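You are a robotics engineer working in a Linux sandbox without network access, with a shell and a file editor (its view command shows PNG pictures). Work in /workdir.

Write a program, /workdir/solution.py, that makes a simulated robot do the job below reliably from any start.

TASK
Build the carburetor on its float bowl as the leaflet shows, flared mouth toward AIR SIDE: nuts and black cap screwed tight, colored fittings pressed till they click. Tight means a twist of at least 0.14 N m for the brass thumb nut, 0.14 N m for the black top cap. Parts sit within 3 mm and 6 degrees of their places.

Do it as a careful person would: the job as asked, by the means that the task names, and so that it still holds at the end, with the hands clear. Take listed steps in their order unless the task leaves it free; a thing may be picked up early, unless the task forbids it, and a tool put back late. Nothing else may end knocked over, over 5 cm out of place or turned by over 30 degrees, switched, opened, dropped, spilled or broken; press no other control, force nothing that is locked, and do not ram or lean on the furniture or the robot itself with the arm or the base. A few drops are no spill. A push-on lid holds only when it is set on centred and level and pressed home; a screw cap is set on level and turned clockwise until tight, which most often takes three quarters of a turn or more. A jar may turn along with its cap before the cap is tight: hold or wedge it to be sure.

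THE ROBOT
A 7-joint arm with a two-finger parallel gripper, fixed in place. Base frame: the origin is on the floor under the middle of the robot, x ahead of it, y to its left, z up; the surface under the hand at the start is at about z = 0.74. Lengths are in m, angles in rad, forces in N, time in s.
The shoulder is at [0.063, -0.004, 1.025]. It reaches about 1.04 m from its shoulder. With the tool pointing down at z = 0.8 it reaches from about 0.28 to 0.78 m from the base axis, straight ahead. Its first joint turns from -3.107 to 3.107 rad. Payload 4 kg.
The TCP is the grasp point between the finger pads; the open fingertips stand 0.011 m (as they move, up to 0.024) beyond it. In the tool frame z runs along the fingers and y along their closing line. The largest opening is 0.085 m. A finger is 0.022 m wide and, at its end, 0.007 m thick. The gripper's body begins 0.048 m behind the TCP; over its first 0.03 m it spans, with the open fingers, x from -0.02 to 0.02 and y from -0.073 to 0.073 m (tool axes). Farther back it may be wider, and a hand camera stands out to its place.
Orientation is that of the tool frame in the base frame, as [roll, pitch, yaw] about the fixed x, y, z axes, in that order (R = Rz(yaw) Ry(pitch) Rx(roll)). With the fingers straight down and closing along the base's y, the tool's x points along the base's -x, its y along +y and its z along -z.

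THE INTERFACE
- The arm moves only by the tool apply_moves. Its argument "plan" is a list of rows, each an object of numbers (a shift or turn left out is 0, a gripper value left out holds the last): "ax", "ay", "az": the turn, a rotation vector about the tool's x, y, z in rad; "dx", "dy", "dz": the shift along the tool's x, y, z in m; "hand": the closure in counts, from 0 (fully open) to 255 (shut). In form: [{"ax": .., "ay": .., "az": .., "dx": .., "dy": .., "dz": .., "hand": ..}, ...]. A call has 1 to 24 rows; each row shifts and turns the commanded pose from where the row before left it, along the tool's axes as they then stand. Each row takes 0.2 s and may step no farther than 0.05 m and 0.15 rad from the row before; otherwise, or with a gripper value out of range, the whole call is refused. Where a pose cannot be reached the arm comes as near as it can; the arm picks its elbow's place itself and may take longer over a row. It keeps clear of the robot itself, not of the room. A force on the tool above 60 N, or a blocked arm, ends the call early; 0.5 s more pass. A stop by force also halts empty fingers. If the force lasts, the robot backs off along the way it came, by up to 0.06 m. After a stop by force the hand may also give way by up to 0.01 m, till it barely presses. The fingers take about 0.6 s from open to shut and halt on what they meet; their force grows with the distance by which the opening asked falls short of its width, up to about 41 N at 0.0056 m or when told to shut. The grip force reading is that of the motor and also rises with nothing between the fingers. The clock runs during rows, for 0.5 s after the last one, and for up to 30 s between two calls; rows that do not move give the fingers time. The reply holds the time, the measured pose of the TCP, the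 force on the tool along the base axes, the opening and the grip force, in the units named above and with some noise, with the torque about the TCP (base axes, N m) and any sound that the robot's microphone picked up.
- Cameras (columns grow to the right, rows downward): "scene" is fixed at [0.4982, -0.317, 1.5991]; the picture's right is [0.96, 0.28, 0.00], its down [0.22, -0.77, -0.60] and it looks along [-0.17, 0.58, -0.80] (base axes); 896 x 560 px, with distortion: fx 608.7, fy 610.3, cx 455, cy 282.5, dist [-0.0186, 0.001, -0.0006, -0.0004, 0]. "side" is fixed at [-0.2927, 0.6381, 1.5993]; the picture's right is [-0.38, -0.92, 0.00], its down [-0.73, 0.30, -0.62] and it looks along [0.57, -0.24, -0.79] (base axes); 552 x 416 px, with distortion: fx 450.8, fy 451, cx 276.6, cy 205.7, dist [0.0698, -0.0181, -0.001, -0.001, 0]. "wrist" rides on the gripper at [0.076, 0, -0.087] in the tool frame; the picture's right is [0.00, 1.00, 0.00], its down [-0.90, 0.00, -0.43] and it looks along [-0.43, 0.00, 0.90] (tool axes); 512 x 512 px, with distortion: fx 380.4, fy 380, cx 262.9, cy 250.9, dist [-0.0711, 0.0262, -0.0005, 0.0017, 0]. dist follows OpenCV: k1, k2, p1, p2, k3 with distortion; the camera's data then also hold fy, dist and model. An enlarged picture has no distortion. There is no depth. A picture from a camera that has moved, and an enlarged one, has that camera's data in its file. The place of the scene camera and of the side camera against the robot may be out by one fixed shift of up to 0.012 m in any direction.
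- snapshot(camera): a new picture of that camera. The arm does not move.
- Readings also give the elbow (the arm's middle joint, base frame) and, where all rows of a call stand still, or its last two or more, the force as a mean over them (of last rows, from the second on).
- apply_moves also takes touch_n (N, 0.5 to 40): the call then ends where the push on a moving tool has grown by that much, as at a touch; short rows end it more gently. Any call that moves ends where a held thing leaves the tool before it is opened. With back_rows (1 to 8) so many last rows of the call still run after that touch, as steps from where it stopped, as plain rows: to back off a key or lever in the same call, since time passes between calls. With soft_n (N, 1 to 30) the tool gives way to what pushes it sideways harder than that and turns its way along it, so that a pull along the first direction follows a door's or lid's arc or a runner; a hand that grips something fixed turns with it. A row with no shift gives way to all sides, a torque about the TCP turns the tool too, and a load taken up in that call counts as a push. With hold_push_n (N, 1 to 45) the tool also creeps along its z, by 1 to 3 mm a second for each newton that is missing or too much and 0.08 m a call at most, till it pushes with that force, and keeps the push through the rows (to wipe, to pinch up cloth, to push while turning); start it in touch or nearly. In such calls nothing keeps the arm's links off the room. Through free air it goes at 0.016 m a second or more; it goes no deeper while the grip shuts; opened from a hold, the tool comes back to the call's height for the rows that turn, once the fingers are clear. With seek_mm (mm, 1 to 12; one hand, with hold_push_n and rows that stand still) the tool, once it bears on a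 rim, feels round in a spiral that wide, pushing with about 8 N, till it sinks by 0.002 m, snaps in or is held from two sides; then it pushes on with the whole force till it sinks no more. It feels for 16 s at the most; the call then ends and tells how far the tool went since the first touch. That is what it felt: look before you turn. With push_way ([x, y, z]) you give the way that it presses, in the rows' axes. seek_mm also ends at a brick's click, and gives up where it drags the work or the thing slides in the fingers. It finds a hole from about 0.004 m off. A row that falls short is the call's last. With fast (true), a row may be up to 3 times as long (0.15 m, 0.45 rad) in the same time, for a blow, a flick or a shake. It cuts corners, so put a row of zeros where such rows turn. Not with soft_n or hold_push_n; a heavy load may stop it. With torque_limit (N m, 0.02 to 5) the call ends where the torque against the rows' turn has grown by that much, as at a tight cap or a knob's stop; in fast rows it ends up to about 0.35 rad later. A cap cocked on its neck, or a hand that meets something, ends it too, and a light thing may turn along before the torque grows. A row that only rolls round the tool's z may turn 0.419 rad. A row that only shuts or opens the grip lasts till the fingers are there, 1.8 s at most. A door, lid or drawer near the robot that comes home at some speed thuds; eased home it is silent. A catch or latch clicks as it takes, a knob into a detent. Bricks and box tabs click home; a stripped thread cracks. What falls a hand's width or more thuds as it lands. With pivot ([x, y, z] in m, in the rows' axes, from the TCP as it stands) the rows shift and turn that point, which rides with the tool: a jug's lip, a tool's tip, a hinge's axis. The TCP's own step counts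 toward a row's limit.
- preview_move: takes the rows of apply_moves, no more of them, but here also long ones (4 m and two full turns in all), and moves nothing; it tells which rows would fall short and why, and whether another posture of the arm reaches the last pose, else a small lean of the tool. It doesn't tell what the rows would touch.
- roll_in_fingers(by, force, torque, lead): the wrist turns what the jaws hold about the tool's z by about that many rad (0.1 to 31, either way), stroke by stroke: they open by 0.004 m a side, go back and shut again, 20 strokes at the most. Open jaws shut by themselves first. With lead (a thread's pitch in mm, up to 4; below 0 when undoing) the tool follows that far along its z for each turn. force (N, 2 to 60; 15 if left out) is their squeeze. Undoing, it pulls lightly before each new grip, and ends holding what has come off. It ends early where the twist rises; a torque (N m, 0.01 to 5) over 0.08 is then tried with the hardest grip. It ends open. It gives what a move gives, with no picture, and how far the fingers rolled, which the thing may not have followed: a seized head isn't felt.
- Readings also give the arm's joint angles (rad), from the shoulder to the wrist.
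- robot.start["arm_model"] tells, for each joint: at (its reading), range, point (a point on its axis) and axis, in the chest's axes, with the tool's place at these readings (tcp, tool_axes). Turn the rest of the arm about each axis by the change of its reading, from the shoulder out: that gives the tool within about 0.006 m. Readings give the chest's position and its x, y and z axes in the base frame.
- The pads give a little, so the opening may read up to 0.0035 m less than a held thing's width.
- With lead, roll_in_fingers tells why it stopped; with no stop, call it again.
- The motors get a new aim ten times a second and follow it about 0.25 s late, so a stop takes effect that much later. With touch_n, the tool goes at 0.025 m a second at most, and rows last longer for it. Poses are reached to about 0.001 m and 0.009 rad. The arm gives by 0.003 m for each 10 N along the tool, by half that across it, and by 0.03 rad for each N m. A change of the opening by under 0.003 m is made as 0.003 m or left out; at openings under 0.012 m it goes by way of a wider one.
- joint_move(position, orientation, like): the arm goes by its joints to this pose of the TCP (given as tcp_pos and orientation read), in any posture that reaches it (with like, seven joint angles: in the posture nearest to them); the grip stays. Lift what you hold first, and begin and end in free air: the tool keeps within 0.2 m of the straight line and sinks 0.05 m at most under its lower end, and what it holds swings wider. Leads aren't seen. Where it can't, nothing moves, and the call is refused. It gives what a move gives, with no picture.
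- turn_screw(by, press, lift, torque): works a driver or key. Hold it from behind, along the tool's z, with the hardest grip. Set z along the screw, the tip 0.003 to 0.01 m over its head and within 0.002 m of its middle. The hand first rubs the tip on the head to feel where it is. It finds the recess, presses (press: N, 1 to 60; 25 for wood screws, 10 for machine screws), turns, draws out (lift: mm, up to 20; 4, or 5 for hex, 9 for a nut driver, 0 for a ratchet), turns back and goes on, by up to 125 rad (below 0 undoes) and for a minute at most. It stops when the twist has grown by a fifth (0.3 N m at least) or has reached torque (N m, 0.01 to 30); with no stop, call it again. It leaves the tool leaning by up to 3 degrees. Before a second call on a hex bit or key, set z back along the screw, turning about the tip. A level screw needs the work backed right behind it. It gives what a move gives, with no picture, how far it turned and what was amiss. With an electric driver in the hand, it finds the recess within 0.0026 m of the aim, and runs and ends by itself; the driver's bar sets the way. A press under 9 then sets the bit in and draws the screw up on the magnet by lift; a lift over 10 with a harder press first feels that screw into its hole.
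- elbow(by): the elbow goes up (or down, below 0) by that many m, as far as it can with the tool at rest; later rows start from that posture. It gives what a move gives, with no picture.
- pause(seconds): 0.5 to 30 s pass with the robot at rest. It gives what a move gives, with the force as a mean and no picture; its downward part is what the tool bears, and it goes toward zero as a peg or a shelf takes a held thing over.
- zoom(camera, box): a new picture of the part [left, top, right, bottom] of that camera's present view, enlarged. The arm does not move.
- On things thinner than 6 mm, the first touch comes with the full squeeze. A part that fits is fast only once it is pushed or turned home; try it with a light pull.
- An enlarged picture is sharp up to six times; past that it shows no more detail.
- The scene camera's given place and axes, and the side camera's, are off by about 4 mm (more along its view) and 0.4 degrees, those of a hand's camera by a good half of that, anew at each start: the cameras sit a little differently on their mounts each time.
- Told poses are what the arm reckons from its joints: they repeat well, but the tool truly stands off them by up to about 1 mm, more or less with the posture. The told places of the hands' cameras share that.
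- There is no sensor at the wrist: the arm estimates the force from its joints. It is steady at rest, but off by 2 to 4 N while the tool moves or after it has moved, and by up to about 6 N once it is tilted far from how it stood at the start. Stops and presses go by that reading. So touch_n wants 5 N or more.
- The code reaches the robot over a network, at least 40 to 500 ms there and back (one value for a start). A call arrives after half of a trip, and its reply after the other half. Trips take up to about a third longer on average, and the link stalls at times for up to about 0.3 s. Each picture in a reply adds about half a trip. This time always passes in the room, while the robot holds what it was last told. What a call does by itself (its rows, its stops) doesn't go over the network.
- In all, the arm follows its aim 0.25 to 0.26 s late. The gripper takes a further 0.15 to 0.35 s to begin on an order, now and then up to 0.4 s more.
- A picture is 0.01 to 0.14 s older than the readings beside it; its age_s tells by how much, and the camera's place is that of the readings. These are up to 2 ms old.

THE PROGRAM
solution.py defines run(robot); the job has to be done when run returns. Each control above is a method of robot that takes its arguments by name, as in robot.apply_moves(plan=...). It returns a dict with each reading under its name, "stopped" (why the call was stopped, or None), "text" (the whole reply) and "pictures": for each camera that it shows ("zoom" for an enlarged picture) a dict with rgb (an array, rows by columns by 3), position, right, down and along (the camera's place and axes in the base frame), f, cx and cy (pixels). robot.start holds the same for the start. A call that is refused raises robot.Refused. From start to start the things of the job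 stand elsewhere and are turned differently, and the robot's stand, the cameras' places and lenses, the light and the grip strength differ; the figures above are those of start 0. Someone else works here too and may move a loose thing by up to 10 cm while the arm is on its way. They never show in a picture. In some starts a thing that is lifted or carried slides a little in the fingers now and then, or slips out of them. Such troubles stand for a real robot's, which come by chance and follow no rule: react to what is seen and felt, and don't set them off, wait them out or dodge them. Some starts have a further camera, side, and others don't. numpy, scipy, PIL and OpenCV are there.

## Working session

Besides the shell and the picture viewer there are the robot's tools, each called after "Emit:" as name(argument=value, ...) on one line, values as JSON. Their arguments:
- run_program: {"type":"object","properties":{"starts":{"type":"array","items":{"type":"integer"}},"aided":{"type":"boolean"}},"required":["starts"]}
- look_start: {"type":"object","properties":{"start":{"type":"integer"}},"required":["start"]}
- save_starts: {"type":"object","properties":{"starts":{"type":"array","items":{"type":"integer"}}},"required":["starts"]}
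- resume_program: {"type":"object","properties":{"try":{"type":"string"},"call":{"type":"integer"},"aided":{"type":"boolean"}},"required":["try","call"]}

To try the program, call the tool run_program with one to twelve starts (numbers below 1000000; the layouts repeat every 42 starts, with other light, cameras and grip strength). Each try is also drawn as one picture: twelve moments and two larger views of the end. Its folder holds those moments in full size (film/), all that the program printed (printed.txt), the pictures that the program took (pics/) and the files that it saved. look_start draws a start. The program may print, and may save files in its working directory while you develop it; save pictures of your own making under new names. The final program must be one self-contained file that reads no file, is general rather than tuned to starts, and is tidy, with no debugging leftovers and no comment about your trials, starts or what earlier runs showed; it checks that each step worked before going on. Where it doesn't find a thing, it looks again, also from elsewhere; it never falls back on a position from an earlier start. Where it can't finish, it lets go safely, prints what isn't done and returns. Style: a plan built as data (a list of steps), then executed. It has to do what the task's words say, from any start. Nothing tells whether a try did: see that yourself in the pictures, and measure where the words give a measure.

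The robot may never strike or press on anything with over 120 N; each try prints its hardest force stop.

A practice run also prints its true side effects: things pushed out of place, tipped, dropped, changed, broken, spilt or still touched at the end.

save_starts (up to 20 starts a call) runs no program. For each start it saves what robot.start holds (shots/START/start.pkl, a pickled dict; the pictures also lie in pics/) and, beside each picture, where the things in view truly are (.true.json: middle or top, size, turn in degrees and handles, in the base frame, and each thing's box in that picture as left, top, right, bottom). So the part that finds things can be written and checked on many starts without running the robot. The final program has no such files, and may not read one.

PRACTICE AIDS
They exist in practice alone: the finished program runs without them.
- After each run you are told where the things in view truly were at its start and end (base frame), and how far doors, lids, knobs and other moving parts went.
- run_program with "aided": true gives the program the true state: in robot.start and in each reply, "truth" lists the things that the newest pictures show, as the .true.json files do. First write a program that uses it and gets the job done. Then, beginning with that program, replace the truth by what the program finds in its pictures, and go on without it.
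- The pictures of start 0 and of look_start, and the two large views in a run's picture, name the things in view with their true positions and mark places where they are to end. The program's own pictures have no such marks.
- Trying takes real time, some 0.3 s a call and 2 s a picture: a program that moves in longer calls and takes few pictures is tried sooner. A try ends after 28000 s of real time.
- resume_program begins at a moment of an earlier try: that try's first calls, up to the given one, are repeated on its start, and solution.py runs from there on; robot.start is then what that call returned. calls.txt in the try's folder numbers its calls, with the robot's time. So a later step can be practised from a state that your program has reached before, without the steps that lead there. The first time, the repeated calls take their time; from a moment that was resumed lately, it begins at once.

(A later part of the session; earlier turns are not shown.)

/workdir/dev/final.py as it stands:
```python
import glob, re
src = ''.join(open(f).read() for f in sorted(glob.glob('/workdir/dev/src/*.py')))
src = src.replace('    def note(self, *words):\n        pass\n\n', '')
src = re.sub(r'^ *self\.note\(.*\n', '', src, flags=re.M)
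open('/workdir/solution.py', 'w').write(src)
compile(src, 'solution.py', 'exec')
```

```bash
cd /workdir; cat dev/src/70_finder.py; cat dev/src/30_arm.py
```

```text
# ------------------------------------------------------------ finding things

SURVEY = [(0, 0), (-25, 0), (-50, 0), (-40, 1), (-15, 1), (15, 1), (40, 1), (50, 0), (25, 0)]
LIKELY = 0.35
SEARCH_ORDER = [GASKET, BODY, FLOAT, VENT, NUT, CAP, BOOT, CHOKE, INLET, NEEDLE, SPRING, SLIDE]


def ball(point, radius):
    return point + radius * np.vstack([np.eye(3), -np.eye(3)])


class Lost(Trouble):
    """A part is not where it was."""


class Hopeless(Trouble):
    """Trying again would not help."""


class Finder:
    """Moves the hand about and keeps the scene up to date."""

    def __init__(self, robot):
        self.robot, self.arm, self.scene = robot, Arm(robot), Scene(robot.start["tcp_pos"])
        self.camera, self.planner = Camera(self.arm), Planner(self.arm, self.scene)
        self.held, self.hold, self.grip, self.heading = None, None, 0.0, 0.0

    # ---- moving

    def hand(self):
        """The hand's shape, with what it holds."""
        hand = Shape()
        hand.blocks = list(hand_shape(round(max(self.arm.width, self.arm.opening), 3)).blocks)
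        if self.held:
            shape = self.held.kind.shape
            for corners in [corners for corners, _ in shape.solids] if shape.reach > 0.04 else [shape.corners]:
                corners = put(inv(self.hold), corners) / MM
                hand.block(None, corners.min(0), corners.max(0))
        return hand

    def moved(self, stopped):
        """Check a move through free air."""
        if self.held:
            self.held.pose = self.arm.tool @ inv(self.hold)
            if self.arm.width < self.grip - 5 * MM or self.arm.pinch < 5:
                part, self.held = self.held, None
                part.score = 0
                raise Lost(f"the {part.kind.name} slipped out of the fingers")
        if stopped:
            raise Trouble(f"the arm was stopped: {stopped}")

    def travel(self, goal):
        for T in self.planner.route(goal, self.hand(), self.held):
            self.moved(self.arm.go(T))
            if norm(self.arm.force) > 20:
                raise Trouble("the hand met something on its way")

    def spread(self, opening):
        """Set the empty fingers, higher up if there is no room for that here."""
        space = Space(self.scene)
        for _ in range(4):
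            if not space.clear([self.arm.aim], hand_shape(opening), 5 * MM):
                self.moved(self.arm.slide(raised(self.arm.aim, 0.03)))
        self.arm.jaws(opening)

    # ---- looking

    def screens(self, thing):
        return [(other.kind.shape, other.pose) for other in self.scene.others(thing)
                if norm(other.middle - thing.middle) < 0.1 + other.kind.shape.reach]

    def views_of(self, points, count, distance):
        """Enlarged pictures of the points, from sides that differ."""
        middle, space, hand = points.mean(0), Space(self.scene), self.hand()
        choices = list(product(np.arange(-150, 151, 30) * DEG, (-0.2, 0, 0.2, 0.445, 0.7, 0.95), (0, 0.05, 0.12)))
        tools = np.array([self.camera.gaze(middle, self.arm.outward(middle) + turn, lean, distance + more)
                          for turn, lean, more in choices])
        rays = (tools @ self.camera.mount)[:, :3, 2]
        cost = self.arm.solve(tools)[1] + 4 * np.array(choices)[:, 2] + 0.5 * abs(between(rays, -Z) - 0.45)
        round_about = space.points - middle
        round_about = round_about[(norm(round_about) > norm(points - middle).max() + 3 * MM) & (norm(round_about) < distance)]
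        cost += [3 * (norm(np.cross(round_about[round_about @ ray < 0], ray)) < 12 * MM).any() for ray in rays]
        views, fresh = [], 1 - 0.1 * between(tools[:, :3, 0], self.arm.tool[:3, 0])
        while len(views) < count and np.isfinite(cost.min()):
            k = (cost - fresh).argmin()
            cost[k] = np.inf
            if not space.clear([tools[k]], hand, 0.015):
                continue
            self.travel(tools[k])
            views.append(self.camera.look(points))
            apart = between(rays, rays[k]) + 0.3 * between(tools[:, :3, 0], tools[k, :3, 0])
            fresh = apart if len(views) == 1 else np.minimum(fresh, apart)
        return views

    def sweep(self, aside=0.0, out=0.0):
        """Pictures of the whole table from high above."""
        views = []
        for turn, far in SURVEY:
            heading = self.heading + (turn + aside) * DEG
            T = self.camera.gaze(level(heading) * (0.55 + 0.25 * far + out) + self.scene.table * Z, heading,
                                 0.445 + 0.3 * far + out, 0.5 + 0.05 * far)
            if self.scene.things:
                self.travel(T)
            else:
                self.moved(self.arm.go(T))
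            views.append(self.camera.look())
        self.camera.tone = self.scene.find_table(views)
        for view in views:
            view.tone = self.camera.tone
        return views

    def fixed_views(self):
        views = [View(self.robot.snapshot(camera=name)["pictures"][name]) for name in self.robot.start["pictures"] if name != "wrist"]
        for view in views:
            view.tone = self.scene.find_table([view])
        return views

    def measure(self, thing, views, slack=4, reaches=(4, 3, 2, 1.5, 1, 0.7, 0.5)):
        """Fit a thing at rest to the views; gives the share of its edges that were met."""
        upright = thing.kind.sides == 0 and abs(thing.pose[2, 2]) > 0.9
        tilt = 1.2 * bool(upright and thing.kind.peg)
        thing.pose, met = fit(thing.kind.shape, thing.pose, views, (slack, slack, 0.4, tilt, tilt, 0 if upright else 2.5 * slack),
                              screens=self.screens(thing), reaches=reaches)
        return met

    def sight(self, kind, views, others):
        """Likely places of a thing of this kind, judged by colour and by edges, the best first."""
        found = [thing for thing in self.scene.spot(kind, views, others)[:8] if thing.score > 0.2]
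        merits = [thing.score * (1 + self.measure(thing, views, reaches=(4, 3, 2, 1.5))) for thing in found]
        return [found[k] for k in np.argsort(merits)[::-1]]

    def add(self, kind, views):
        found = self.sight(kind, views, self.scene.things)
        if not found:
            return None
        self.scene.things.append(found[0])
        if kind is GASKET and found[0].pose[2, 3] > self.scene.table + 7 * MM and not self.scene.the(CRADLE):
            self.scene.things.append(Thing(CRADLE, raised(found[0].pose, -CRADLE_TOP * MM), loose=False))
        return found[0]

    def calibrate(self, bowl):
        """Measure the bowl, the table's height and the camera's error together; then see which side has the label."""
        views = self.views_of(bowl.corners, 7, 0.25)
        for widest in (12, 6, 20, 6):
            bowl.pose, met = fit(BOWL.shape, bowl.pose, views, (5, 5, 3, 0, 0, 3), mount=self.camera.error,
                                 reaches=np.r_[np.linspace(widest, 2, 15), 1.5, 1, 1, 0.7, 0.5, 0.5])
            if met > 0.8:
                break
        if met < 0.6:
            raise Trouble("the float bowl could not be measured")
        self.scene.table = bowl.pose[2, 3]
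        shades = []
        for T in (bowl.pose, bowl.pose @ turned(Z, np.pi)):
            label, wood = (put(T, grid(xs, [-45], np.arange(7, 16, 2)) * MM) for xs in (np.arange(-28, 29), np.r_[-70:-40, 40:70]))
            facing = [view for view in views if unit(view.pose[:3, 3] - label.mean(0)) @ T[:3, 1] < -0.08]
            shade = [np.median(view.sample(view.tint[..., 2], view.pixels(label)))
                     - np.median(view.sample(view.tint[..., 2], view.pixels(wood))) for view in facing]
            shades.append(np.median(shade) if shade else -0.3)
        if shades[1] < shades[0]:
            bowl.pose = bowl.pose @ turned(Z, np.pi)
        self.note("shades", shades)

    def note(self, *words):
        pass

    def survey(self):
        scene = self.scene
        for name, picture in self.robot.start["pictures"].items():
            if name != "wrist":
                scene.find_table([View(picture)])
        self.heading = heading_of(scene.top[norm(scene.top[:, :2]) < 0.9].mean(0))
        self.arm.slide(raised(self.arm.aim, 0.05))
        views = self.sweep()
        fixed = self.fixed_views()
        bowl = self.add(BOWL, views)
        if not bowl:
            raise Trouble("the float bowl was not found")
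        bowl.loose = False
        scene.carve([(view, 6 * MM) for view in views] + [(view, 20 * MM) for view in fixed])
        self.calibrate(bowl)
        for view in views:
            view.pose = view.told @ twist(self.camera.error)
        for _ in range(2):
            scene.things += filter(None, [scene.find_stand(views + fixed, views)])
        rack = self.add(RACK, views)
        if rack:
            rack.loose = False
            if rack.pose[:3, 0] @ bowl.pose[:3, 0] < 0:
                rack.pose = rack.pose @ turned(Z, np.pi)
        for kind in SEARCH_ORDER:
            for _ in range(sum(step.kind is kind for step in PLAN)):
                self.add(kind, views)
        scene.carve([(view, 6 * MM) for view in views] + [(view, 20 * MM) for view in fixed])

    def examine(self, thing):
        """Look at a loose part closely and mend its pose and its score."""
        kind, others, before = thing.kind, self.scene.others(thing), thing.score
        views = self.views_of(ball(thing.middle, kind.shape.reach + 8 * MM), 2, 0.18 + kind.shape.reach)
        if not views:
            thing.score = 0
            return
        poses = [thing.pose] + [guess.pose for guess in self.scene.match_at(views[0], views[0].pixels(thing.middle), kind, others)]
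        poses += [swung(T, kind.shape, np.pi) for T in poses if kind.sides == 1 or kind.sides == 0 and abs(T[2, 2]) < 0.9]
        scores = []
        for T in poses:
            thing.pose = T
            met = self.measure(thing, views)
            shows_hole = kind is FLOAT and abs(T[2, 2]) > 0.9  # on its side, a float has the same outline
            scores.append((met * self.scene.likeness(thing, views, others) * (1 + 0.09 * shows_hole), met, thing.pose))
        score, met, thing.pose = max(scores, key=lambda entry: entry[0])
        thing.score = max(score, 0.85 * before * met)
        self.note("examine", kind.name, [(round(float(s), 2), round(float(m), 2), round(T[2, 2], 1)) for s, m, T in scores])

    def candidates(self, kind, known):
        """Places where a loose part of this kind may be: where it was, round about there, and all over the table."""
        scene, tried = self.scene, []
        looks = [partial(self.sweep, aside, out) for aside, out in ((0, 0), (12, -0.08), (-12, 0.05))]
        if known:
            looks.insert(0, partial(self.views_of, ball(np.r_[known.middle[:2], scene.table], 0.15), 2, 0.33))
            scene.things = scene.others(known)
            if known.score:
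                yield known
        self.spread(WIDEST)
        for look in looks:
            views = look()
            for others in (scene.things, [thing for thing in scene.things if not thing.loose]):
                new = (thing for thing in self.sight(kind, views, others)
                       if all(norm(thing.middle - place) > 0.015 for place in tried))
                for thing in islice(new, 2):
                    tried.append(thing.middle)
                    yield thing

    def find(self, kind, known):
        """A loose part of this kind, measured from close by; at best the known one."""
        scene, seen = self.scene, []
        loose = [thing for thing in scene.things if thing.kind is kind and thing.loose]
        known = known or max(loose, key=lambda thing: thing.score, default=None)
        for thing in self.candidates(kind, known):
            seen.append(thing)
            with scene.supposing(thing):
                self.examine(thing)
            if thing.score > kind.sure:
                break
        best = max(seen, key=lambda thing: thing.score, default=None)
        if not best or best.score < LIKELY:
            raise Hopeless(f"the {kind.name} was not found")
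        for thing in seen:
            if thing.score > LIKELY and not scene.loose_at(thing):
                scene.enter(thing)
        scene.enter(best)
        if best is not known:
            scene.clutter = scene.clutter[norm((scene.clutter - best.middle)[:, :2]) > kind.shape.reach + 0.02]
        return best

    def confirm(self, thing):
        """Measure a part once more from where the hand is; gives the share of its edges that were met."""
        view, before = self.camera.look(thing.corners), thing.pose
        met = self.measure(thing, [view], 1.5, (2, 1.5, 1, 0.7, 0.5))
        self.note("confirm", round(float(met), 2), (thing.middle - put(before, thing.kind.shape.middle)) / MM)
        if met < 0.4:
            thing.pose = before
            raise Lost(f"the {thing.kind.name} is no longer at its place")
        return met


# ----------------------------------------------------------------- the arm

WIDEST = 85 * MM


def fingertip(opening):
    """How far the fingertips stand beyond the TCP."""
    return np.interp(opening / MM, (0, 22, 45, 65, 85), (24, 24.2, 22, 17.7, 11)) * MM


@cache
def hand_shape(opening):
    """Blocks round the fingers, the gripper, its camera and the wrist."""
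    half, tip = opening / 2 / MM, fingertip(opening) / MM
    hand = Shape()
    for side in (-1, 1):
        for wide, inner, outer, back, front in ((11, half, half + 7.5, tip - 38, tip),
                                                (8, half, half + 13, tip - 40, tip - 7),
                                                (14, half, half + 28, tip - 54, tip - 39),
                                                (20, 0, max(63, half + 32), -104, tip - 66),
                                                (20, half, half + 32, tip - 66, tip - 54)):
            hand.block(None, (-wide, side * inner, back), (wide, side * outer, front))
    hand.block(None, (-53, -17, -125), (98, 17, -84))
    hand.block(None, (0, -48, -165), (77, 48, -138))
    for x, y in ((47, 24), (24, 47), (40, 40)):
        hand.block(None, (-x, -y, -360), (x, y, -100))
    return hand


@cache
def releasing_shape(width):
    """The room that the hand needs to hold a part of this width and to let it go."""
    hand = Shape()
    hand.blocks = hand_shape(width).blocks[:10] + hand_shape(width + 7 * MM).blocks
    return hand


def pointing(heading, lean=0.0):
    """The tool pointing down with its camera toward heading and its fingers leaning that way."""
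    return spin(Z, heading) @ spin(Y, np.pi - lean) @ spin(Z, np.pi)


def straight(start, goal, step=0.045, turn=0.14):
    """Poses on the straight way from start to goal, without the start."""
    move = untwist(inv(start) @ goal)
    count = 1 + int(max(norm(move[:3]) / step, norm(move[3:]) / turn))
    return [start @ twist(move * (k + 1) / count) for k in range(count)]


class Arm:
    """The robot, with the pose that it was last told (aim) and the pose that it reads (tool)."""

    def __init__(self, robot):
        self.robot = robot
        model = robot.start["arm_model"]
        chest = pose(np.array(robot.start["chest axes"]).T, robot.start["chest position"])
        joints, tcp = put(chest, model["point"]), put(chest, model["tcp"])
        self.shoulder = np.r_[joints[0, :2], joints[1, 2]]
        self.links = norm(np.diff([self.shoulder, joints[3], joints[5], tcp], axis=0))
        self.limits = np.array(model["range"])
        self.sounds = []
        self.read(robot.start)
        self.aim, self.opening = self.tool, WIDEST

    def read(self, reply):
        self.sounds += filter(None, [reply.get("heard")])
        self.tool = pose(Rotation.from_euler("xyz", reply["orientation"]).as_matrix(), reply["tcp_pos"])
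        self.joints, self.width, self.pinch = np.array(reply["joint angles"]), reply["gripper_width"], reply["grasp_force"]
        self.force, self.torque = np.array(reply["ft_force"]), np.array(reply["torque"])
        return reply["stopped"]

    def outward(self, point):
        return heading_of(point - self.shoulder)

    def forward(self, q):
        upper = spin(Z, q[0]) @ spin(Y, q[1])
        fore = upper @ spin(Z, -q[2]) @ spin(Y, q[3])
        tool = fore @ spin(Z, -q[4]) @ spin(Y, q[5]) @ spin(Z, np.pi - q[6])
        return pose(tool, self.shoulder + self.links @ [upper[:, 2], fore[:, 2], tool[:, 2]])

    def solve(self, poses):
        """Joint angles with the elbow up for each pose, and how awkward they are (inf: out of reach)."""
        poses = np.reshape(poses, (-1, 4, 4))
        upper, fore, hand = self.links
        wrist = poses[:, :3, 3] - hand * poses[:, :3, 2] - self.shoulder
        span, out = norm(wrist), unit(wrist)
        q1 = np.arctan2(out[:, 1], out[:, 0])
        q2 = np.arccos(out[:, 2]) - np.arccos(np.clip((upper ** 2 + span ** 2 - fore ** 2) / (2 * upper * span), -1, 1))
        q4 = np.arccos(np.clip((span ** 2 - upper ** 2 - fore ** 2) / (2 * upper * fore), -1, 1))
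        rest = (spin(Z, q1) @ spin(Y, q2 + q4)).transpose(0, 2, 1) @ poses[:, :3, :3]
        q5 = -np.arctan2(rest[:, 1, 2], rest[:, 0, 2])
        q6 = np.arccos(np.clip(rest[:, 2, 2], -1, 1))
        q7 = wrap(np.pi - np.arctan2(rest[:, 2, 1], -rest[:, 2, 0]))
        q = np.stack([q1, q2, 0 * q1, q4, q5, q6, q7], 1)
        room = np.minimum(q - self.limits[:, 0], self.limits[:, 1] - q)
        cost = 2 * (np.maximum(0.7 - room, 0) ** 2).sum(1) + 0.1 * q5 ** 2 + 0.02 * q7 ** 2
        cost[(room.min(1) < 0.1) | (q4 < 0.25) | (q6 < 0.25) | (abs(q5) > 1.7) | (norm(wrist[:, :2]) < 0.17)] = np.inf
        return q, cost

    def swing(self, way):
        """The tool's poses as the arm goes by its joints from where it is through these poses."""
        joints, poses = np.vstack([self.joints, self.solve(way)[0]]), []
        error = (self.aim - self.forward(self.joints))[:3, 3]
        for a, b in zip(joints, joints[1:]):
            shares = np.linspace(0, 1, 3 + int(abs(b - a) @ (40, 40, 20, 30, 15, 15, 7)))[1:]
            poses += [shift(error * (1 - t)) @ self.forward(a + (b - a) * t) for t in shares]
            error = np.zeros(3)
        return poses

    def reaches(self, poses):
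        return np.isfinite(self.solve(poses)[1])

    def follow(self, path, **options):
        """Go through the poses; tells why the arm stopped, if it did."""
        for first in range(0, len(path), 24):
            part = path[first:first + 24]
            rows = [dict(zip(("dx", "dy", "dz", "ax", "ay", "az"), map(float, untwist(inv(a) @ b))))
                    for a, b in zip([self.aim] + part, part)]
            stopped = self.read(self.robot.apply_moves(plan=rows, **options))
            self.aim = part[-1]
            if stopped:
                self.aim = self.tool
                return stopped
        return None

    def slide(self, goal, step=0.02, **options):
        return self.follow(straight(self.aim, goal, step), **options)

    def roll_back(self, goal):
        """Go to a pose near by that lies back round the tool's own axis."""
        angle = (heading_of((inv(goal) @ self.aim)[:3, 0]) + 0.1) % (2 * np.pi) - 0.1
        way = [goal @ turned(Z, turn) for turn in np.linspace(angle, 0, 2 + int(angle / 0.4))]
        return self.follow(straight(self.aim, way[0]) + way[1:])

    def go(self, goal):
        """Go by the joints; tells why the arm stopped, if it did."""
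        angles, joints = Rotation.from_matrix(goal[:3, :3]).as_euler("xyz").tolist(), self.solve(goal)[0][0].tolist()
        try:
            stopped = self.read(self.robot.joint_move(position=goal[:3, 3].tolist(), orientation=angles, like=joints))
        except self.robot.Refused:
            way = [self.aim] + self.swing([goal])[1:-1:2] + [goal]
            return self.follow([T for a, b in zip(way, way[1:]) for T in straight(a, b)])
        self.aim = self.tool if stopped else goal
        return stopped

    def jaws(self, opening):
        self.opening = float(np.clip(opening, 0, WIDEST))
        self.read(self.robot.apply_moves(plan=[{"hand": round(255 * (1 - self.opening / WIDEST))}]))
```

```bash
cd /workdir; python3 dev/final.py; cp solution.py dev/final_v2.py; cp -r dev/src dev/src_048; wc -l solution.py; awk 'length>135' solution.py | wc -l; grep -n "note\|truth" solution.py | head; python3 -m pyflakes solution.py 2>&1 | head
```

```text
1963 solution.py
0
python3.13: No module named pyflakes
```

Emit:
run_program(starts=[145,146,147,148,149,150,151,152,153,154,155,156])

```text
start 145: the program ran to its end; ended at 302 s after 126 calls; force stops 0; side effects: none; picture: runs/049_start145/film.png
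truly, at the start (base frame, m): black float middle [0.443, -0.049, 0.752], turned 115.0 degrees; black float middle [0.39, 0.052, 0.752], turned -21.0 degrees; green bowl gasket middle [0.383, 0.181, 0.755], turned -87.0 degrees; carburetor body middle [0.556, 0.178, 0.779], turned -26.0 degrees; throttle slide middle [0.343, -0.368, 0.769], turned 168.0 degrees; brass jet needle middle [0.551, -0.331, 0.778], turned -90.0 degrees; slide spring middle [0.453, -0.256, 0.752], turned -159.0 degrees; brass thumb nut middle [0.578, -0.042, 0.751], turned 163.0 degrees; brass thumb nut middle [0.428, -0.159, 0.751], turned -92.0 degrees; black top cap middle [0.427, -0.338, 0.758], turned 122.0 degrees; red cable boot middle [0.397, -0.609, 0.748], turned -127.0 degrees; blue choke plunger middle [0.49, -0.445, 0.748], turned -90.0 degrees; yellow vent cap middle [0.55, -0.45, 0.773], turned -90.0 degrees; white fuel inlet middle [0.55, -0.51, 0.779], turned -90.0 degrees
truly, at the end (base frame, m): black float middle [0.55, -0.182, 0.776], turned 92.0 degrees; black float middle [0.55, -0.15, 0.776], turned -90.0 degrees; green bowl gasket middle [0.509, 0.03, 0.741], turned -180.0 degrees; carburetor body middle [0.556, 0.178, 0.779], turned -26.0 degrees; throttle slide middle [0.343, -0.368, 0.769], turned 168.0 degrees; brass jet needle middle [0.551, -0.331, 0.778], turned -90.0 degrees; slide spring middle [0.453, -0.256, 0.752], turned -159.0 degrees; brass thumb nut middle [0.578, -0.042, 0.751], turned 163.0 degrees; brass thumb nut middle [0.428, -0.159, 0.751], turned -92.0 degrees; black top cap middle [0.427, -0.338, 0.758], turned 122.0 degrees; red cable boot middle [0.397, -0.609, 0.748], turned -127.0 degrees; blue choke plunger middle [0.49, -0.445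, 0.748], turned -90.0 degrees; yellow vent cap middle [0.55, -0.45, 0.773], turned -90.0 degrees; white fuel inlet middle [0.55, -0.51, 0.779], turned -90.0 degrees
Done: first float on its pin
Done: second float on its pin
gasket over the studs: the gasket slipped out of the fingers
gasket over the studs: there is no room to take the gasket
Stopped: there is no room to take the gasket. Not done: gasket over the studs; body over the studs; first thumb nut; second thumb nut; white inlet in the side boss; blue choke in the rear boss; yellow vent in the front boss; slide in the tower; needle in the slide; spring in the slide; black cap on the tower; red boot on the cap.

start 146: the program ran to its end; ended at 1853 s after 1036 calls; force stops 0; side effects: none; picture: runs/049_start146/film.png
truly, at the start (base frame, m): black float middle [0.54, 0.158, 0.752], turned -88.0 degrees; black float middle [0.386, 0.61, 0.752], turned -84.0 degrees; green bowl gasket middle [0.177, 0.502, 0.755], turned -45.0 degrees; carburetor body middle [0.396, 0.332, 0.779], turned 76.0 degrees; throttle slide middle [0.858, 0.127, 0.769], turned 35.0 degrees; brass jet needle middle [0.659, 0.262, 0.778], turned -45.0 degrees; slide spring middle [0.582, 0.045, 0.752], turned -124.0 degrees; brass thumb nut middle [0.257, 0.676, 0.751], turned -86.0 degrees; brass thumb nut middle [0.509, 0.53, 0.751], turned -178.0 degrees; black top cap middle [0.566, 0.239, 0.758], turned 90.0 degrees; red cable boot middle [0.479, 0.265, 0.748], turned 29.0 degrees; blue choke plunger middle [0.646, 0.048, 0.748], turned -40.0 degrees; yellow vent cap middle [0.742, 0.177, 0.773], turned -45.0 degrees; white fuel inlet middle [0.785, 0.135, 0.779], turned -45.0 degrees
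truly, at the end (base frame, m): black float middle [0.53, 0.39, 0.776], turned -44.0 degrees; black float middle [0.552, 0.366, 0.776], turned -46.0 degrees; green bowl gasket middle [0.541, 0.379, 0.793], turned 135.0 degrees; carburetor body middle [0.54, 0.377, 0.834], turned -45.0 degrees; throttle slide middle [0.542, 0.379, 0.836], turned 79.0 degrees; slide spring middle [0.542, 0.379, 0.872], turned -79.0 degrees; brass thumb nut middle [0.496, 0.424, 0.815], turned -79.0 degrees; brass thumb nut middle [0.586, 0.333, 0.815], turned -50.0 degrees; black top cap middle [0.542, 0.379, 0.882], turned -112.0 degrees; red cable boot middle [0.542, 0.379, 0.903], turned 134.0 degrees; blue choke plunger middle [0.567, 0.404, 0.859], turned -95.0 degrees; yellow vent cap middle [0.515, 0.352, 0.859], turned -30.0 degrees; white fuel inlet middle [0.547, 0.345, 0.848], turned 46.0 degrees
Done: first float on its pin
Done: second float on its pin
Done: gasket over the studs
Done: body over the studs
Done: first thumb nut
Done: second thumb nut
Done: white inlet in the side boss
Done: blue choke in the rear boss
Done: yellow vent in the front boss
Done: slide in the tower
Done: needle in the slide
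Done: spring in the slide
Done: black cap on the tower
Done: red boot on the cap

start 147: the program ran to its end; ended at 1869 s after 1000 calls; force stops 0; side effects: none; picture: runs/049_start147/film.png
truly, at the start (base frame, m): black float middle [0.428, -0.206, 0.752], turned 69.0 degrees; black float middle [0.571, 0.098, 0.752], turned 17.0 degrees; green bowl gasket middle [0.38, 0.28, 0.755], turned -90.0 degrees; carburetor body middle [0.389, -0.012, 0.779], turned -156.0 degrees; throttle slide middle [0.632, -0.163, 0.769], turned -64.0 degrees; brass jet needle middle [0.551, -0.23, 0.778], turned -90.0 degrees; slide spring middle [0.374, -0.282, 0.752], turned 146.0 degrees; brass thumb nut middle [0.501, 0.251, 0.751], turned 18.0 degrees; brass thumb nut middle [0.29, 0.24, 0.751], turned -31.0 degrees; black top cap middle [0.586, -0.512, 0.758], turned 52.0 degrees; red cable boot middle [0.486, -0.202, 0.748], turned 24.0 degrees; blue choke plunger middle [0.368, -0.386, 0.748], turned 76.0 degrees; yellow vent cap middle [0.55, -0.35, 0.773], turned -90.0 degrees; white fuel inlet middle [0.55, -0.41, 0.779], turned -90.0 degrees
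truly, at the end (base frame, m): black float middle [0.55, -0.08, 0.776], turned 91.0 degrees; black float middle [0.55, -0.048, 0.776], turned 89.0 degrees; green bowl gasket middle [0.55, -0.064, 0.793], turned 90.0 degrees; carburetor body middle [0.548, -0.065, 0.834], turned -90.0 degrees; throttle slide middle [0.55, -0.065, 0.836], turned -4.0 degrees; brass jet needle middle [0.549, -0.065, 0.838], turned -78.0 degrees; slide spring middle [0.55, -0.065, 0.872], turned 176.0 degrees; brass thumb nut middle [0.55, -0.001, 0.815], turned -141.0 degrees; brass thumb nut middle [0.55, -0.129, 0.815], turned -139.0 degrees; black top cap middle [0.55, -0.065, 0.882], turned -122.0 degrees; red cable boot middle [0.55, -0.065, 0.903], turned 119.0 degrees; blue choke plunger middle [0.586, -0.065, 0.859], turned -154.0 degrees; yellow vent cap middle [0.512, -0.065, 0.859], turned -60.0 degrees; white fuel inlet middle [0.53, -0.093, 0.848], turned 15.0 degrees
Done: first float on its pin
Done: second float on its pin
Done: gasket over the studs
Done: body over the studs
Done: first thumb nut
Done: second thumb nut
Done: white inlet in the side boss
Done: blue choke in the rear boss
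Done: yellow vent in the front boss
Done: slide in the tower
Done: needle in the slide
Done: spring in the slide
Done: black cap on the tower
Done: red boot on the cap

start 148: the program ran to its end; ended at 1852 s after 990 calls; force stops 0; side effects: carb cap is still touched; picture: runs/049_start148/film.png
truly, at the start (base frame, m): black float middle [0.297, 0.521, 0.752], turned -152.0 degrees; black float middle [0.597, 0.427, 0.752], turned -78.0 degrees; green bowl gasket middle [0.177, 0.502, 0.755], turned -45.0 degrees; carburetor body middle [0.326, 0.631, 0.779], turned -58.0 degrees; throttle slide middle [0.932, 0.101, 0.769], turned 104.0 degrees; brass jet needle middle [0.659, 0.262, 0.778], turned -45.0 degrees; slide spring middle [0.699, 0.332, 0.752], turned 149.0 degrees; brass thumb nut middle [0.442, 0.264, 0.751], turned 150.0 degrees; brass thumb nut middle [0.409, 0.516, 0.751], turned 135.0 degrees; black top cap middle [0.825, 0.188, 0.758], turned -170.0 degrees; red cable boot middle [0.658, 0.377, 0.748], turned -133.0 degrees; blue choke plunger middle [0.42, 0.449, 0.748], turned -96.0 degrees; yellow vent cap middle [0.742, 0.177, 0.773], turned -45.0 degrees; white fuel inlet middle [0.785, 0.135, 0.779], turned -45.0 degrees
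truly, at the end (base frame, m): black float middle [0.529, 0.39, 0.776], turned 136.0 degrees; black float middle [0.552, 0.367, 0.776], turned -44.0 degrees; green bowl gasket middle [0.541, 0.379, 0.793], turned 135.0 degrees; carburetor body middle [0.54, 0.377, 0.834], turned -45.0 degrees; throttle slide middle [0.541, 0.379, 0.836], turned 129.0 degrees; brass jet needle middle [0.541, 0.379, 0.838], turned -47.0 degrees; slide spring middle [0.54, 0.379, 0.872], turned 18.0 degrees; brass thumb nut middle [0.586, 0.333, 0.815], turned 96.0 degrees; brass thumb nut middle [0.496, 0.424, 0.815], turned 101.0 degrees; black top cap middle [0.341, 0.252, 1.054], turned -149.0 degrees; red cable boot middle [0.658, 0.377, 0.748], turned -133.0 degrees; blue choke plunger middle [0.566, 0.404, 0.859], turned -80.0 degrees; yellow vent cap middle [0.514, 0.352, 0.859], turned -44.0 degrees; white fuel inlet middle [0.547, 0.345, 0.848], turned 31.0 degrees
Done: first float on its pin
Done: second float on its pin
Done: gasket over the studs
Done: body over the studs
Done: first thumb nut
Done: second thumb nut
Done: white inlet in the side boss
Done: blue choke in the rear boss
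Done: yellow vent in the front boss
Done: slide in the tower
Done: needle in the slide
Done: spring in the slide
black cap on the tower: no free way for the hand
Stopped: the black top cap could not be mounted. Not done: black cap on the tower; red boot on the cap.

start 149: the program ran to its end; ended at 2072 s after 1170 calls; force stops 0; side effects: none; picture: runs/049_start149/film.png
truly, at the start (base frame, m): black float middle [0.224, 0.589, 0.752], turned -139.0 degrees; black float middle [0.474, 0.567, 0.752], turned -10.0 degrees; green bowl gasket middle [0.106, 0.573, 0.755], turned -45.0 degrees; carburetor body middle [0.284, 0.448, 0.779], turned 99.0 degrees; throttle slide middle [0.371, 0.237, 0.769], turned 59.0 degrees; brass jet needle middle [0.588, 0.333, 0.778], turned -45.0 degrees; slide spring middle [0.301, 0.277, 0.752], turned 11.0 degrees; brass thumb nut middle [0.298, 0.705, 0.751], turned 20.0 degrees; brass thumb nut middle [0.204, 0.705, 0.751], turned 62.0 degrees; black top cap middle [0.493, 0.296, 0.758], turned 111.0 degrees; red cable boot middle [0.216, 0.305, 0.748], turned 22.0 degrees; blue choke plunger middle [0.464, 0.181, 0.748], turned -174.0 degrees; yellow vent cap middle [0.672, 0.248, 0.773], turned -45.0 degrees; white fuel inlet middle [0.714, 0.205, 0.779], turned -45.0 degrees
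truly, at the end (base frame, m): black float middle [0.481, 0.437, 0.776], turned 135.0 degrees; black float middle [0.458, 0.461, 0.776], turned -45.0 degrees; green bowl gasket middle [0.47, 0.448, 0.793], turned -45.0 degrees; carburetor body middle [0.469, 0.447, 0.834], turned -45.0 degrees; throttle slide middle [0.47, 0.448, 0.836], turned 76.0 degrees; brass jet needle middle [0.469, 0.448, 0.838], turned -38.0 degrees; slide spring middle [0.47, 0.448, 0.872], turned 11.0 degrees; brass thumb nut middle [0.425, 0.494, 0.815], turned -92.0 degrees; brass thumb nut middle [0.515, 0.404, 0.815], turned -83.0 degrees; black top cap middle [0.47, 0.448, 0.882], turned -82.0 degrees; red cable boot middle [0.47, 0.448, 0.903], turned -59.0 degrees; blue choke plunger middle [0.495, 0.474, 0.859], turned -81.0 degrees; yellow vent cap middle [0.443, 0.422, 0.859], turned -15.0 degrees; white fuel inlet middle [0.476, 0.414, 0.848], turned 29.0 degrees
Done: first float on its pin
Done: second float on its pin
Done: gasket over the studs
Done: body over the studs
Done: first thumb nut
Done: second thumb nut
Done: white inlet in the side boss
Done: blue choke in the rear boss
Done: yellow vent in the front boss
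Done: slide in the tower
Done: needle in the slide
Done: spring in the slide
Done: black cap on the tower
Done: red boot on the cap

start 150: the program ran to its end; ended at 1876 s after 1064 calls; force stops 0; side effects: none; picture: runs/049_start150/film.png
truly, at the start (base frame, m): black float middle [0.623, -0.099, 0.752], turned -6.0 degrees; black float middle [0.384, 0.191, 0.752], turned 119.0 degrees; green bowl gasket middle [0.383, 0.336, 0.755], turned -89.0 degrees; carburetor body middle [0.439, 0.044, 0.779], turned -99.0 degrees; throttle slide middle [0.623, -0.291, 0.769], turned -157.0 degrees; brass jet needle middle [0.551, -0.181, 0.778], turned -90.0 degrees; slide spring middle [0.484, -0.136, 0.752], turned 46.0 degrees; brass thumb nut middle [0.346, 0.076, 0.751], turned -52.0 degrees; brass thumb nut middle [0.507, 0.285, 0.751], turned -13.0 degrees; black top cap middle [0.374, -0.125, 0.758], turned -178.0 degrees; red cable boot middle [0.361, -0.186, 0.748], turned -45.0 degrees; blue choke plunger middle [0.373, -0.311, 0.748], turned -69.0 degrees; yellow vent cap middle [0.55, -0.3, 0.773], turned -90.0 degrees; white fuel inlet middle [0.55, -0.36, 0.779], turned -90.0 degrees; carburetor leaflet middle [0.769, 0.251, 0.873], turned -90.0 degrees
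truly, at the end (base frame, m): black float middle [0.55, 0.001, 0.776], turned -90.0 degrees; black float middle [0.549, -0.031, 0.776], turned 93.0 degrees; green bowl gasket middle [0.55, -0.015, 0.793], turned 90.0 degrees; carburetor body middle [0.548, -0.014, 0.834], turned -90.0 degrees; throttle slide middle [0.551, -0.014, 0.836], turned -78.0 degrees; brass jet needle middle [0.551, -0.014, 0.838], turned -172.0 degrees; slide spring middle [0.551, -0.015, 0.872], turned 59.0 degrees; brass thumb nut middle [0.55, -0.079, 0.815], turned -141.0 degrees; brass thumb nut middle [0.55, 0.049, 0.815], turned -137.0 degrees; black top cap middle [0.55, -0.014, 0.882], turned -70.0 degrees; red cable boot middle [0.55, -0.014, 0.903], turned 109.0 degrees; blue choke plunger middle [0.586, -0.015, 0.859], turned -69.0 degrees; yellow vent cap middle [0.512, -0.014, 0.859], turned -60.0 degrees; white fuel inlet middle [0.53, -0.042, 0.848], turned 0.0 degrees
Done: first float on its pin
second float on its pin: the float is no longer at its place
Done: second float on its pin
Done: gasket over the studs
Done: body over the studs
Done: first thumb nut
Done: second thumb nut
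Done: white inlet in the side boss
Done: blue choke in the rear boss
Done: yellow vent in the front boss
Done: slide in the tower
needle in the slide: the jet needle went beside its hole
Done: needle in the slide
Done: spring in the slide
Done: black cap on the tower
Done: red boot on the cap

start 151: the program ran to its end; ended at 2204 s after 1279 calls; force stops 0; side effects: none; picture: runs/049_start151/film.png
truly, at the start (base frame, m): black float middle [0.528, 0.187, 0.752], turned -143.0 degrees; black float middle [0.171, 0.532, 0.752], turned -155.0 degrees; green bowl gasket middle [0.177, 0.431, 0.755], turned -45.0 degrees; carburetor body middle [0.365, 0.497, 0.779], turned 98.0 degrees; throttle slide middle [0.682, 0.25, 0.769], turned -87.0 degrees; brass jet needle middle [0.659, 0.191, 0.778], turned -45.0 degrees; slide spring middle [0.702, 0.041, 0.752], turned 42.0 degrees; brass thumb nut middle [0.338, 0.283, 0.751], turned -25.0 degrees; brass thumb nut middle [0.42, 0.297, 0.751], turned 42.0 degrees; black top cap middle [0.501, 0.129, 0.758], turned -50.0 degrees; red cable boot middle [0.274, 0.334, 0.748], turned -161.0 degrees; blue choke plunger middle [0.788, 0.185, 0.748], turned -55.0 degrees; yellow vent cap middle [0.742, 0.106, 0.773], turned -45.0 degrees; white fuel inlet middle [0.785, 0.064, 0.779], turned -45.0 degrees
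truly, at the end (base frame, m): black float middle [0.553, 0.296, 0.776], turned -45.0 degrees; black float middle [0.529, 0.319, 0.776], turned 137.0 degrees; green bowl gasket middle [0.542, 0.308, 0.793], turned 135.0 degrees; carburetor body middle [0.54, 0.306, 0.834], turned -45.0 degrees; throttle slide middle [0.541, 0.307, 0.836], turned -54.0 degrees; brass jet needle middle [0.541, 0.307, 0.838], turned -51.0 degrees; slide spring middle [0.541, 0.308, 0.872], turned 72.0 degrees; brass thumb nut middle [0.496, 0.353, 0.815], turned -91.0 degrees; brass thumb nut middle [0.586, 0.262, 0.815], turned -102.0 degrees; black top cap middle [0.542, 0.308, 0.881], turned 29.0 degrees; red cable boot middle [0.542, 0.308, 0.903], turned 169.0 degrees; blue choke plunger middle [0.567, 0.333, 0.859], turned -21.0 degrees; yellow vent cap middle [0.515, 0.281, 0.859], turned -46.0 degrees; white fuel inlet middle [0.547, 0.274, 0.848], turned 45.0 degrees
Done: first float on its pin
Done: second float on its pin
Done: gasket over the studs
Done: body over the studs
Done: first thumb nut
Not sure that this is fast: second thumb nut
Done: second thumb nut
Done: white inlet in the side boss
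Done: blue choke in the rear boss
Done: yellow vent in the front boss
Done: slide in the tower
Done: needle in the slide
Done: spring in the slide
Done: black cap on the tower
Done: red boot on the cap

start 152: the program ran to its end; ended at 1966 s after 1086 calls; force stops 0; side effects: none; picture: runs/049_start152/film.png
truly, at the start (base frame, m): black float middle [0.326, 0.418, 0.752], turned 162.0 degrees; black float middle [0.262, 0.719, 0.752], turned -39.0 degrees; green bowl gasket middle [0.141, 0.537, 0.755], turned -45.0 degrees; carburetor body middle [0.333, 0.585, 0.779], turned -53.0 degrees; throttle slide middle [0.623, -0.032, 0.769], turned -25.0 degrees; brass jet needle middle [0.623, 0.298, 0.778], turned -45.0 degrees; slide spring middle [0.379, 0.229, 0.752], turned 77.0 degrees; brass thumb nut middle [0.29, 0.328, 0.751], turned 38.0 degrees; brass thumb nut middle [0.188, 0.423, 0.751], turned -49.0 degrees; black top cap middle [0.456, 0.263, 0.758], turned 2.0 degrees; red cable boot middle [0.428, 0.467, 0.748], turned 107.0 degrees; blue choke plunger middle [0.539, 0.493, 0.748], turned -89.0 degrees; yellow vent cap middle [0.707, 0.212, 0.773], turned -45.0 degrees; white fuel inlet middle [0.75, 0.17, 0.779], turned -45.0 degrees
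truly, at the end (base frame, m): black float middle [0.518, 0.402, 0.776], turned 135.0 degrees; black float middle [0.494, 0.425, 0.776], turned -45.0 degrees; green bowl gasket middle [0.505, 0.414, 0.793], turned 135.0 degrees; carburetor body middle [0.504, 0.412, 0.834], turned -45.0 degrees; throttle slide middle [0.506, 0.414, 0.836], turned 20.0 degrees; brass jet needle middle [0.506, 0.414, 0.838], turned 18.0 degrees; slide spring middle [0.506, 0.414, 0.872], turned 92.0 degrees; brass thumb nut middle [0.46, 0.459, 0.815], turned -77.0 degrees; brass thumb nut middle [0.551, 0.368, 0.815], turned 90.0 degrees; black top cap middle [0.506, 0.414, 0.882], turned 165.0 degrees; red cable boot middle [0.506, 0.414, 0.903], turned 126.0 degrees; blue choke plunger middle [0.531, 0.439, 0.859], turned -127.0 degrees; yellow vent cap middle [0.479, 0.387, 0.859], turned -30.0 degrees; white fuel inlet middle [0.511, 0.38, 0.848], turned 46.0 degrees
Done: first float on its pin
Done: second float on its pin
Done: gasket over the studs
Done: body over the studs
Done: first thumb nut
second thumb nut: the thumb nut slipped out of the fingers
Done: second thumb nut
Done: white inlet in the side boss
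Done: blue choke in the rear boss
Done: yellow vent in the front boss
Done: slide in the tower
Done: needle in the slide
Done: spring in the slide
Done: black cap on the tower
Done: red boot on the cap

start 153: the program ran to its end; ended at 2558 s after 1268 calls; force stops 0; side effects: none; picture: runs/049_start153/film.png
truly, at the start (base frame, m): black float middle [0.238, 0.491, 0.752], turned -132.0 degrees; black float middle [0.353, 0.746, 0.752], turned -162.0 degrees; green bowl gasket middle [0.14, 0.612, 0.755], turned -48.0 degrees; carburetor body middle [0.341, 0.603, 0.779], turned -45.0 degrees; throttle slide middle [0.513, 0.226, 0.769], turned 83.0 degrees; brass jet needle middle [0.623, 0.368, 0.778], turned -45.0 degrees; slide spring middle [0.599, 0.485, 0.752], turned -84.0 degrees; brass thumb nut middle [0.447, 0.624, 0.751], turned 12.0 degrees; brass thumb nut middle [0.255, 0.556, 0.751], turned -171.0 degrees; black top cap middle [0.713, 0.158, 0.758], turned 123.0 degrees; red cable boot middle [0.389, 0.387, 0.748], turned -136.0 degrees; blue choke plunger middle [0.564, 0.261, 0.748], turned -71.0 degrees; yellow vent cap middle [0.707, 0.283, 0.773], turned -45.0 degrees; white fuel inlet middle [0.749, 0.241, 0.779], turned -45.0 degrees
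truly, at the end (base frame, m): black float middle [0.493, 0.496, 0.776], turned 135.0 degrees; black float middle [0.517, 0.472, 0.776], turned -45.0 degrees; green bowl gasket middle [0.506, 0.484, 0.793], turned -45.0 degrees; carburetor body middle [0.504, 0.483, 0.834], turned -45.0 degrees; throttle slide middle [0.505, 0.485, 0.836], turned 120.0 degrees; brass jet needle middle [0.505, 0.485, 0.838], turned 36.0 degrees; slide spring middle [0.505, 0.484, 0.872], turned -89.0 degrees; brass thumb nut middle [0.551, 0.439, 0.815], turned 87.0 degrees; brass thumb nut middle [0.46, 0.53, 0.815], turned 99.0 degrees; black top cap middle [0.505, 0.485, 0.882], turned -51.0 degrees; red cable boot middle [0.505, 0.485, 0.903], turned -60.0 degrees; blue choke plunger middle [0.531, 0.51, 0.859], turned -86.0 degrees; yellow vent cap middle [0.478, 0.458, 0.859], turned 0.0 degrees; white fuel inlet middle [0.511, 0.451, 0.848], turned 30.0 degrees
Done: first float on its pin
Done: second float on its pin
Done: gasket over the studs
Done: body over the studs
Done: first thumb nut
Not sure that this is fast: second thumb nut
Done: second thumb nut
Done: white inlet in the side boss
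Done: blue choke in the rear boss
Done: yellow vent in the front boss
Done: slide in the tower
Done: needle in the slide
Done: spring in the slide
Done: black cap on the tower
Done: red boot on the cap

start 154: the program ran to its end; ended at 2071 s after 1009 calls; force stops 0; side effects: none; picture: runs/049_start154/film.png
truly, at the start (base frame, m): black float middle [0.387, 0.191, 0.752], turned -40.0 degrees; black float middle [0.228, 0.335, 0.752], turned -161.0 degrees; green bowl gasket middle [0.141, 0.537, 0.755], turned -45.0 degrees; carburetor body middle [0.32, 0.459, 0.779], turned -88.0 degrees; throttle slide middle [0.566, 0.09, 0.769], turned 43.0 degrees; brass jet needle middle [0.623, 0.298, 0.778], turned -45.0 degrees; slide spring middle [0.485, 0.246, 0.752], turned -175.0 degrees; brass thumb nut middle [0.317, 0.291, 0.751], turned 127.0 degrees; brass thumb nut middle [0.445, 0.587, 0.751], turned 95.0 degrees; black top cap middle [0.604, 0.179, 0.758], turned 115.0 degrees; red cable boot middle [0.634, 0.36, 0.748], turned 169.0 degrees; blue choke plunger middle [0.54, 0.297, 0.748], turned -177.0 degrees; yellow vent cap middle [0.707, 0.212, 0.773], turned -45.0 degrees; white fuel inlet middle [0.75, 0.17, 0.779], turned -45.0 degrees
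truly, at the end (base frame, m): black float middle [0.494, 0.425, 0.776], turned -44.0 degrees; black float middle [0.517, 0.402, 0.776], turned 134.0 degrees; green bowl gasket middle [0.505, 0.414, 0.793], turned 135.0 degrees; carburetor body middle [0.504, 0.413, 0.834], turned -45.0 degrees; brass jet needle middle [0.505, 0.414, 0.838], turned -33.0 degrees; slide spring middle [0.505, 0.413, 0.872], turned -160.0 degrees; brass thumb nut middle [0.46, 0.459, 0.815], turned -80.0 degrees; brass thumb nut middle [0.551, 0.369, 0.815], turned -78.0 degrees; black top cap middle [0.505, 0.414, 0.88], turned -98.0 degrees; red cable boot middle [0.505, 0.414, 0.901], turned 163.0 degrees; blue choke plunger middle [0.531, 0.439, 0.859], turned -23.0 degrees; yellow vent cap middle [0.479, 0.387, 0.859], turned -31.0 degrees; white fuel inlet middle [0.511, 0.38, 0.848], turned 44.0 degrees
Done: first float on its pin
second float on its pin: the float is no longer at its place
Done: second float on its pin
Done: gasket over the studs
Done: body over the studs
Done: first thumb nut
Done: second thumb nut
Done: white inlet in the side boss
Done: blue choke in the rear boss
Done: yellow vent in the front boss
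Done: slide in the tower
Done: needle in the slide
Done: spring in the slide
Done: black cap on the tower
Done: red boot on the cap

start 155: the program ran to its end; ended at 1862 s after 1029 calls; force stops 0; side effects: none; picture: runs/049_start155/film.png
truly, at the start (base frame, m): black float middle [0.504, 0.509, 0.752], turned -71.0 degrees; black float middle [0.687, 0.513, 0.752], turned -130.0 degrees; green bowl gasket middle [0.48, 0.38, 0.755], turned -90.0 degrees; carburetor body middle [0.486, 0.16, 0.779], turned -168.0 degrees; throttle slide middle [0.439, -0.355, 0.769], turned 57.0 degrees; brass jet needle middle [0.651, -0.131, 0.778], turned -90.0 degrees; slide spring middle [0.528, 0.027, 0.752], turned 95.0 degrees; brass thumb nut middle [0.721, 0.183, 0.751], turned -149.0 degrees; brass thumb nut middle [0.642, 0.339, 0.751], turned 98.0 degrees; black top cap middle [0.469, -0.188, 0.758], turned -24.0 degrees; red cable boot middle [0.602, -0.093, 0.748], turned 28.0 degrees; blue choke plunger middle [0.548, -0.266, 0.748], turned -130.0 degrees; yellow vent cap middle [0.65, -0.25, 0.773], turned -90.0 degrees; white fuel inlet middle [0.65, -0.31, 0.779], turned -90.0 degrees
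truly, at the end (base frame, m): black float middle [0.649, 0.05, 0.776], turned -91.0 degrees; black float middle [0.65, 0.018, 0.776], turned -92.0 degrees; green bowl gasket middle [0.65, 0.035, 0.793], turned -90.0 degrees; carburetor body middle [0.648, 0.035, 0.834], turned -90.0 degrees; throttle slide middle [0.649, 0.035, 0.836], turned 101.0 degrees; brass jet needle middle [0.649, 0.035, 0.838], turned -64.0 degrees; slide spring middle [0.649, 0.036, 0.872], turned 64.0 degrees; brass thumb nut middle [0.65, 0.099, 0.815], turned -104.0 degrees; brass thumb nut middle [0.65, -0.029, 0.815], turned -131.0 degrees; black top cap middle [0.65, 0.035, 0.882], turned 119.0 degrees; red cable boot middle [0.65, 0.035, 0.903], turned -113.0 degrees; blue choke plunger middle [0.686, 0.035, 0.859], turned -145.0 degrees; yellow vent cap middle [0.612, 0.035, 0.859], turned -90.0 degrees; white fuel inlet middle [0.63, 0.007, 0.848], turned -1.0 degrees
Done: first float on its pin
Done: second float on its pin
Done: gasket over the studs
Done: body over the studs
Done: first thumb nut
Done: second thumb nut
Done: white inlet in the side boss
Done: blue choke in the rear boss
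Done: yellow vent in the front boss
Done: slide in the tower
Done: needle in the slide
Done: spring in the slide
Done: black cap on the tower
Done: red boot on the cap

start 156: the program ran to its end; ended at 2154 s after 1020 calls; force stops 0; side effects: none; picture: runs/049_start156/film.png
truly, at the start (base frame, m): black float middle [0.329, 0.373, 0.752], turned 110.0 degrees; black float middle [0.407, 0.28, 0.752], turned -88.0 degrees; green bowl gasket middle [0.141, 0.608, 0.755], turned -45.0 degrees; carburetor body middle [0.306, 0.535, 0.779], turned 37.0 degrees; throttle slide middle [0.556, 0.232, 0.769], turned -173.0 degrees; brass jet needle middle [0.623, 0.368, 0.778], turned -45.0 degrees; slide spring middle [0.752, 0.089, 0.752], turned 27.0 degrees; brass thumb nut middle [0.513, 0.355, 0.751], turned 168.0 degrees; brass thumb nut middle [0.234, 0.771, 0.751], turned -126.0 degrees; black top cap middle [0.647, 0.421, 0.758], turned -145.0 degrees; red cable boot middle [0.677, 0.236, 0.748], turned 164.0 degrees; blue choke plunger middle [0.615, 0.114, 0.748], turned -143.0 degrees; yellow vent cap middle [0.707, 0.283, 0.773], turned -45.0 degrees; white fuel inlet middle [0.749, 0.241, 0.779], turned -45.0 degrees
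truly, at the end (base frame, m): black float middle [0.517, 0.473, 0.776], turned 136.0 degrees; black float middle [0.493, 0.496, 0.776], turned -45.0 degrees; green bowl gasket middle [0.506, 0.485, 0.793], turned -45.0 degrees; carburetor body middle [0.504, 0.483, 0.834], turned -45.0 degrees; throttle slide middle [0.505, 0.484, 0.836], turned -147.0 degrees; brass jet needle middle [0.506, 0.484, 0.838], turned 36.0 degrees; slide spring middle [0.506, 0.484, 0.872], turned 73.0 degrees; brass thumb nut middle [0.551, 0.439, 0.815], turned -77.0 degrees; brass thumb nut middle [0.46, 0.53, 0.815], turned -72.0 degrees; black top cap middle [0.505, 0.484, 0.882], turned 12.0 degrees; red cable boot middle [0.505, 0.484, 0.903], turned -45.0 degrees; blue choke plunger middle [0.53, 0.51, 0.859], turned -36.0 degrees; yellow vent cap middle [0.478, 0.457, 0.859], turned -31.0 degrees; white fuel inlet middle [0.511, 0.45, 0.848], turned 28.0 degrees
Done: first float on its pin
Done: second float on its pin
Done: gasket over the studs
Done: body over the studs
Done: first thumb nut
Done: second thumb nut
Done: white inlet in the side boss
Done: blue choke in the rear boss
Done: yellow vent in the front boss
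Done: slide in the tower
Done: needle in the slide
Done: spring in the slide
Done: black cap on the tower
Done: red boot on the cap
```

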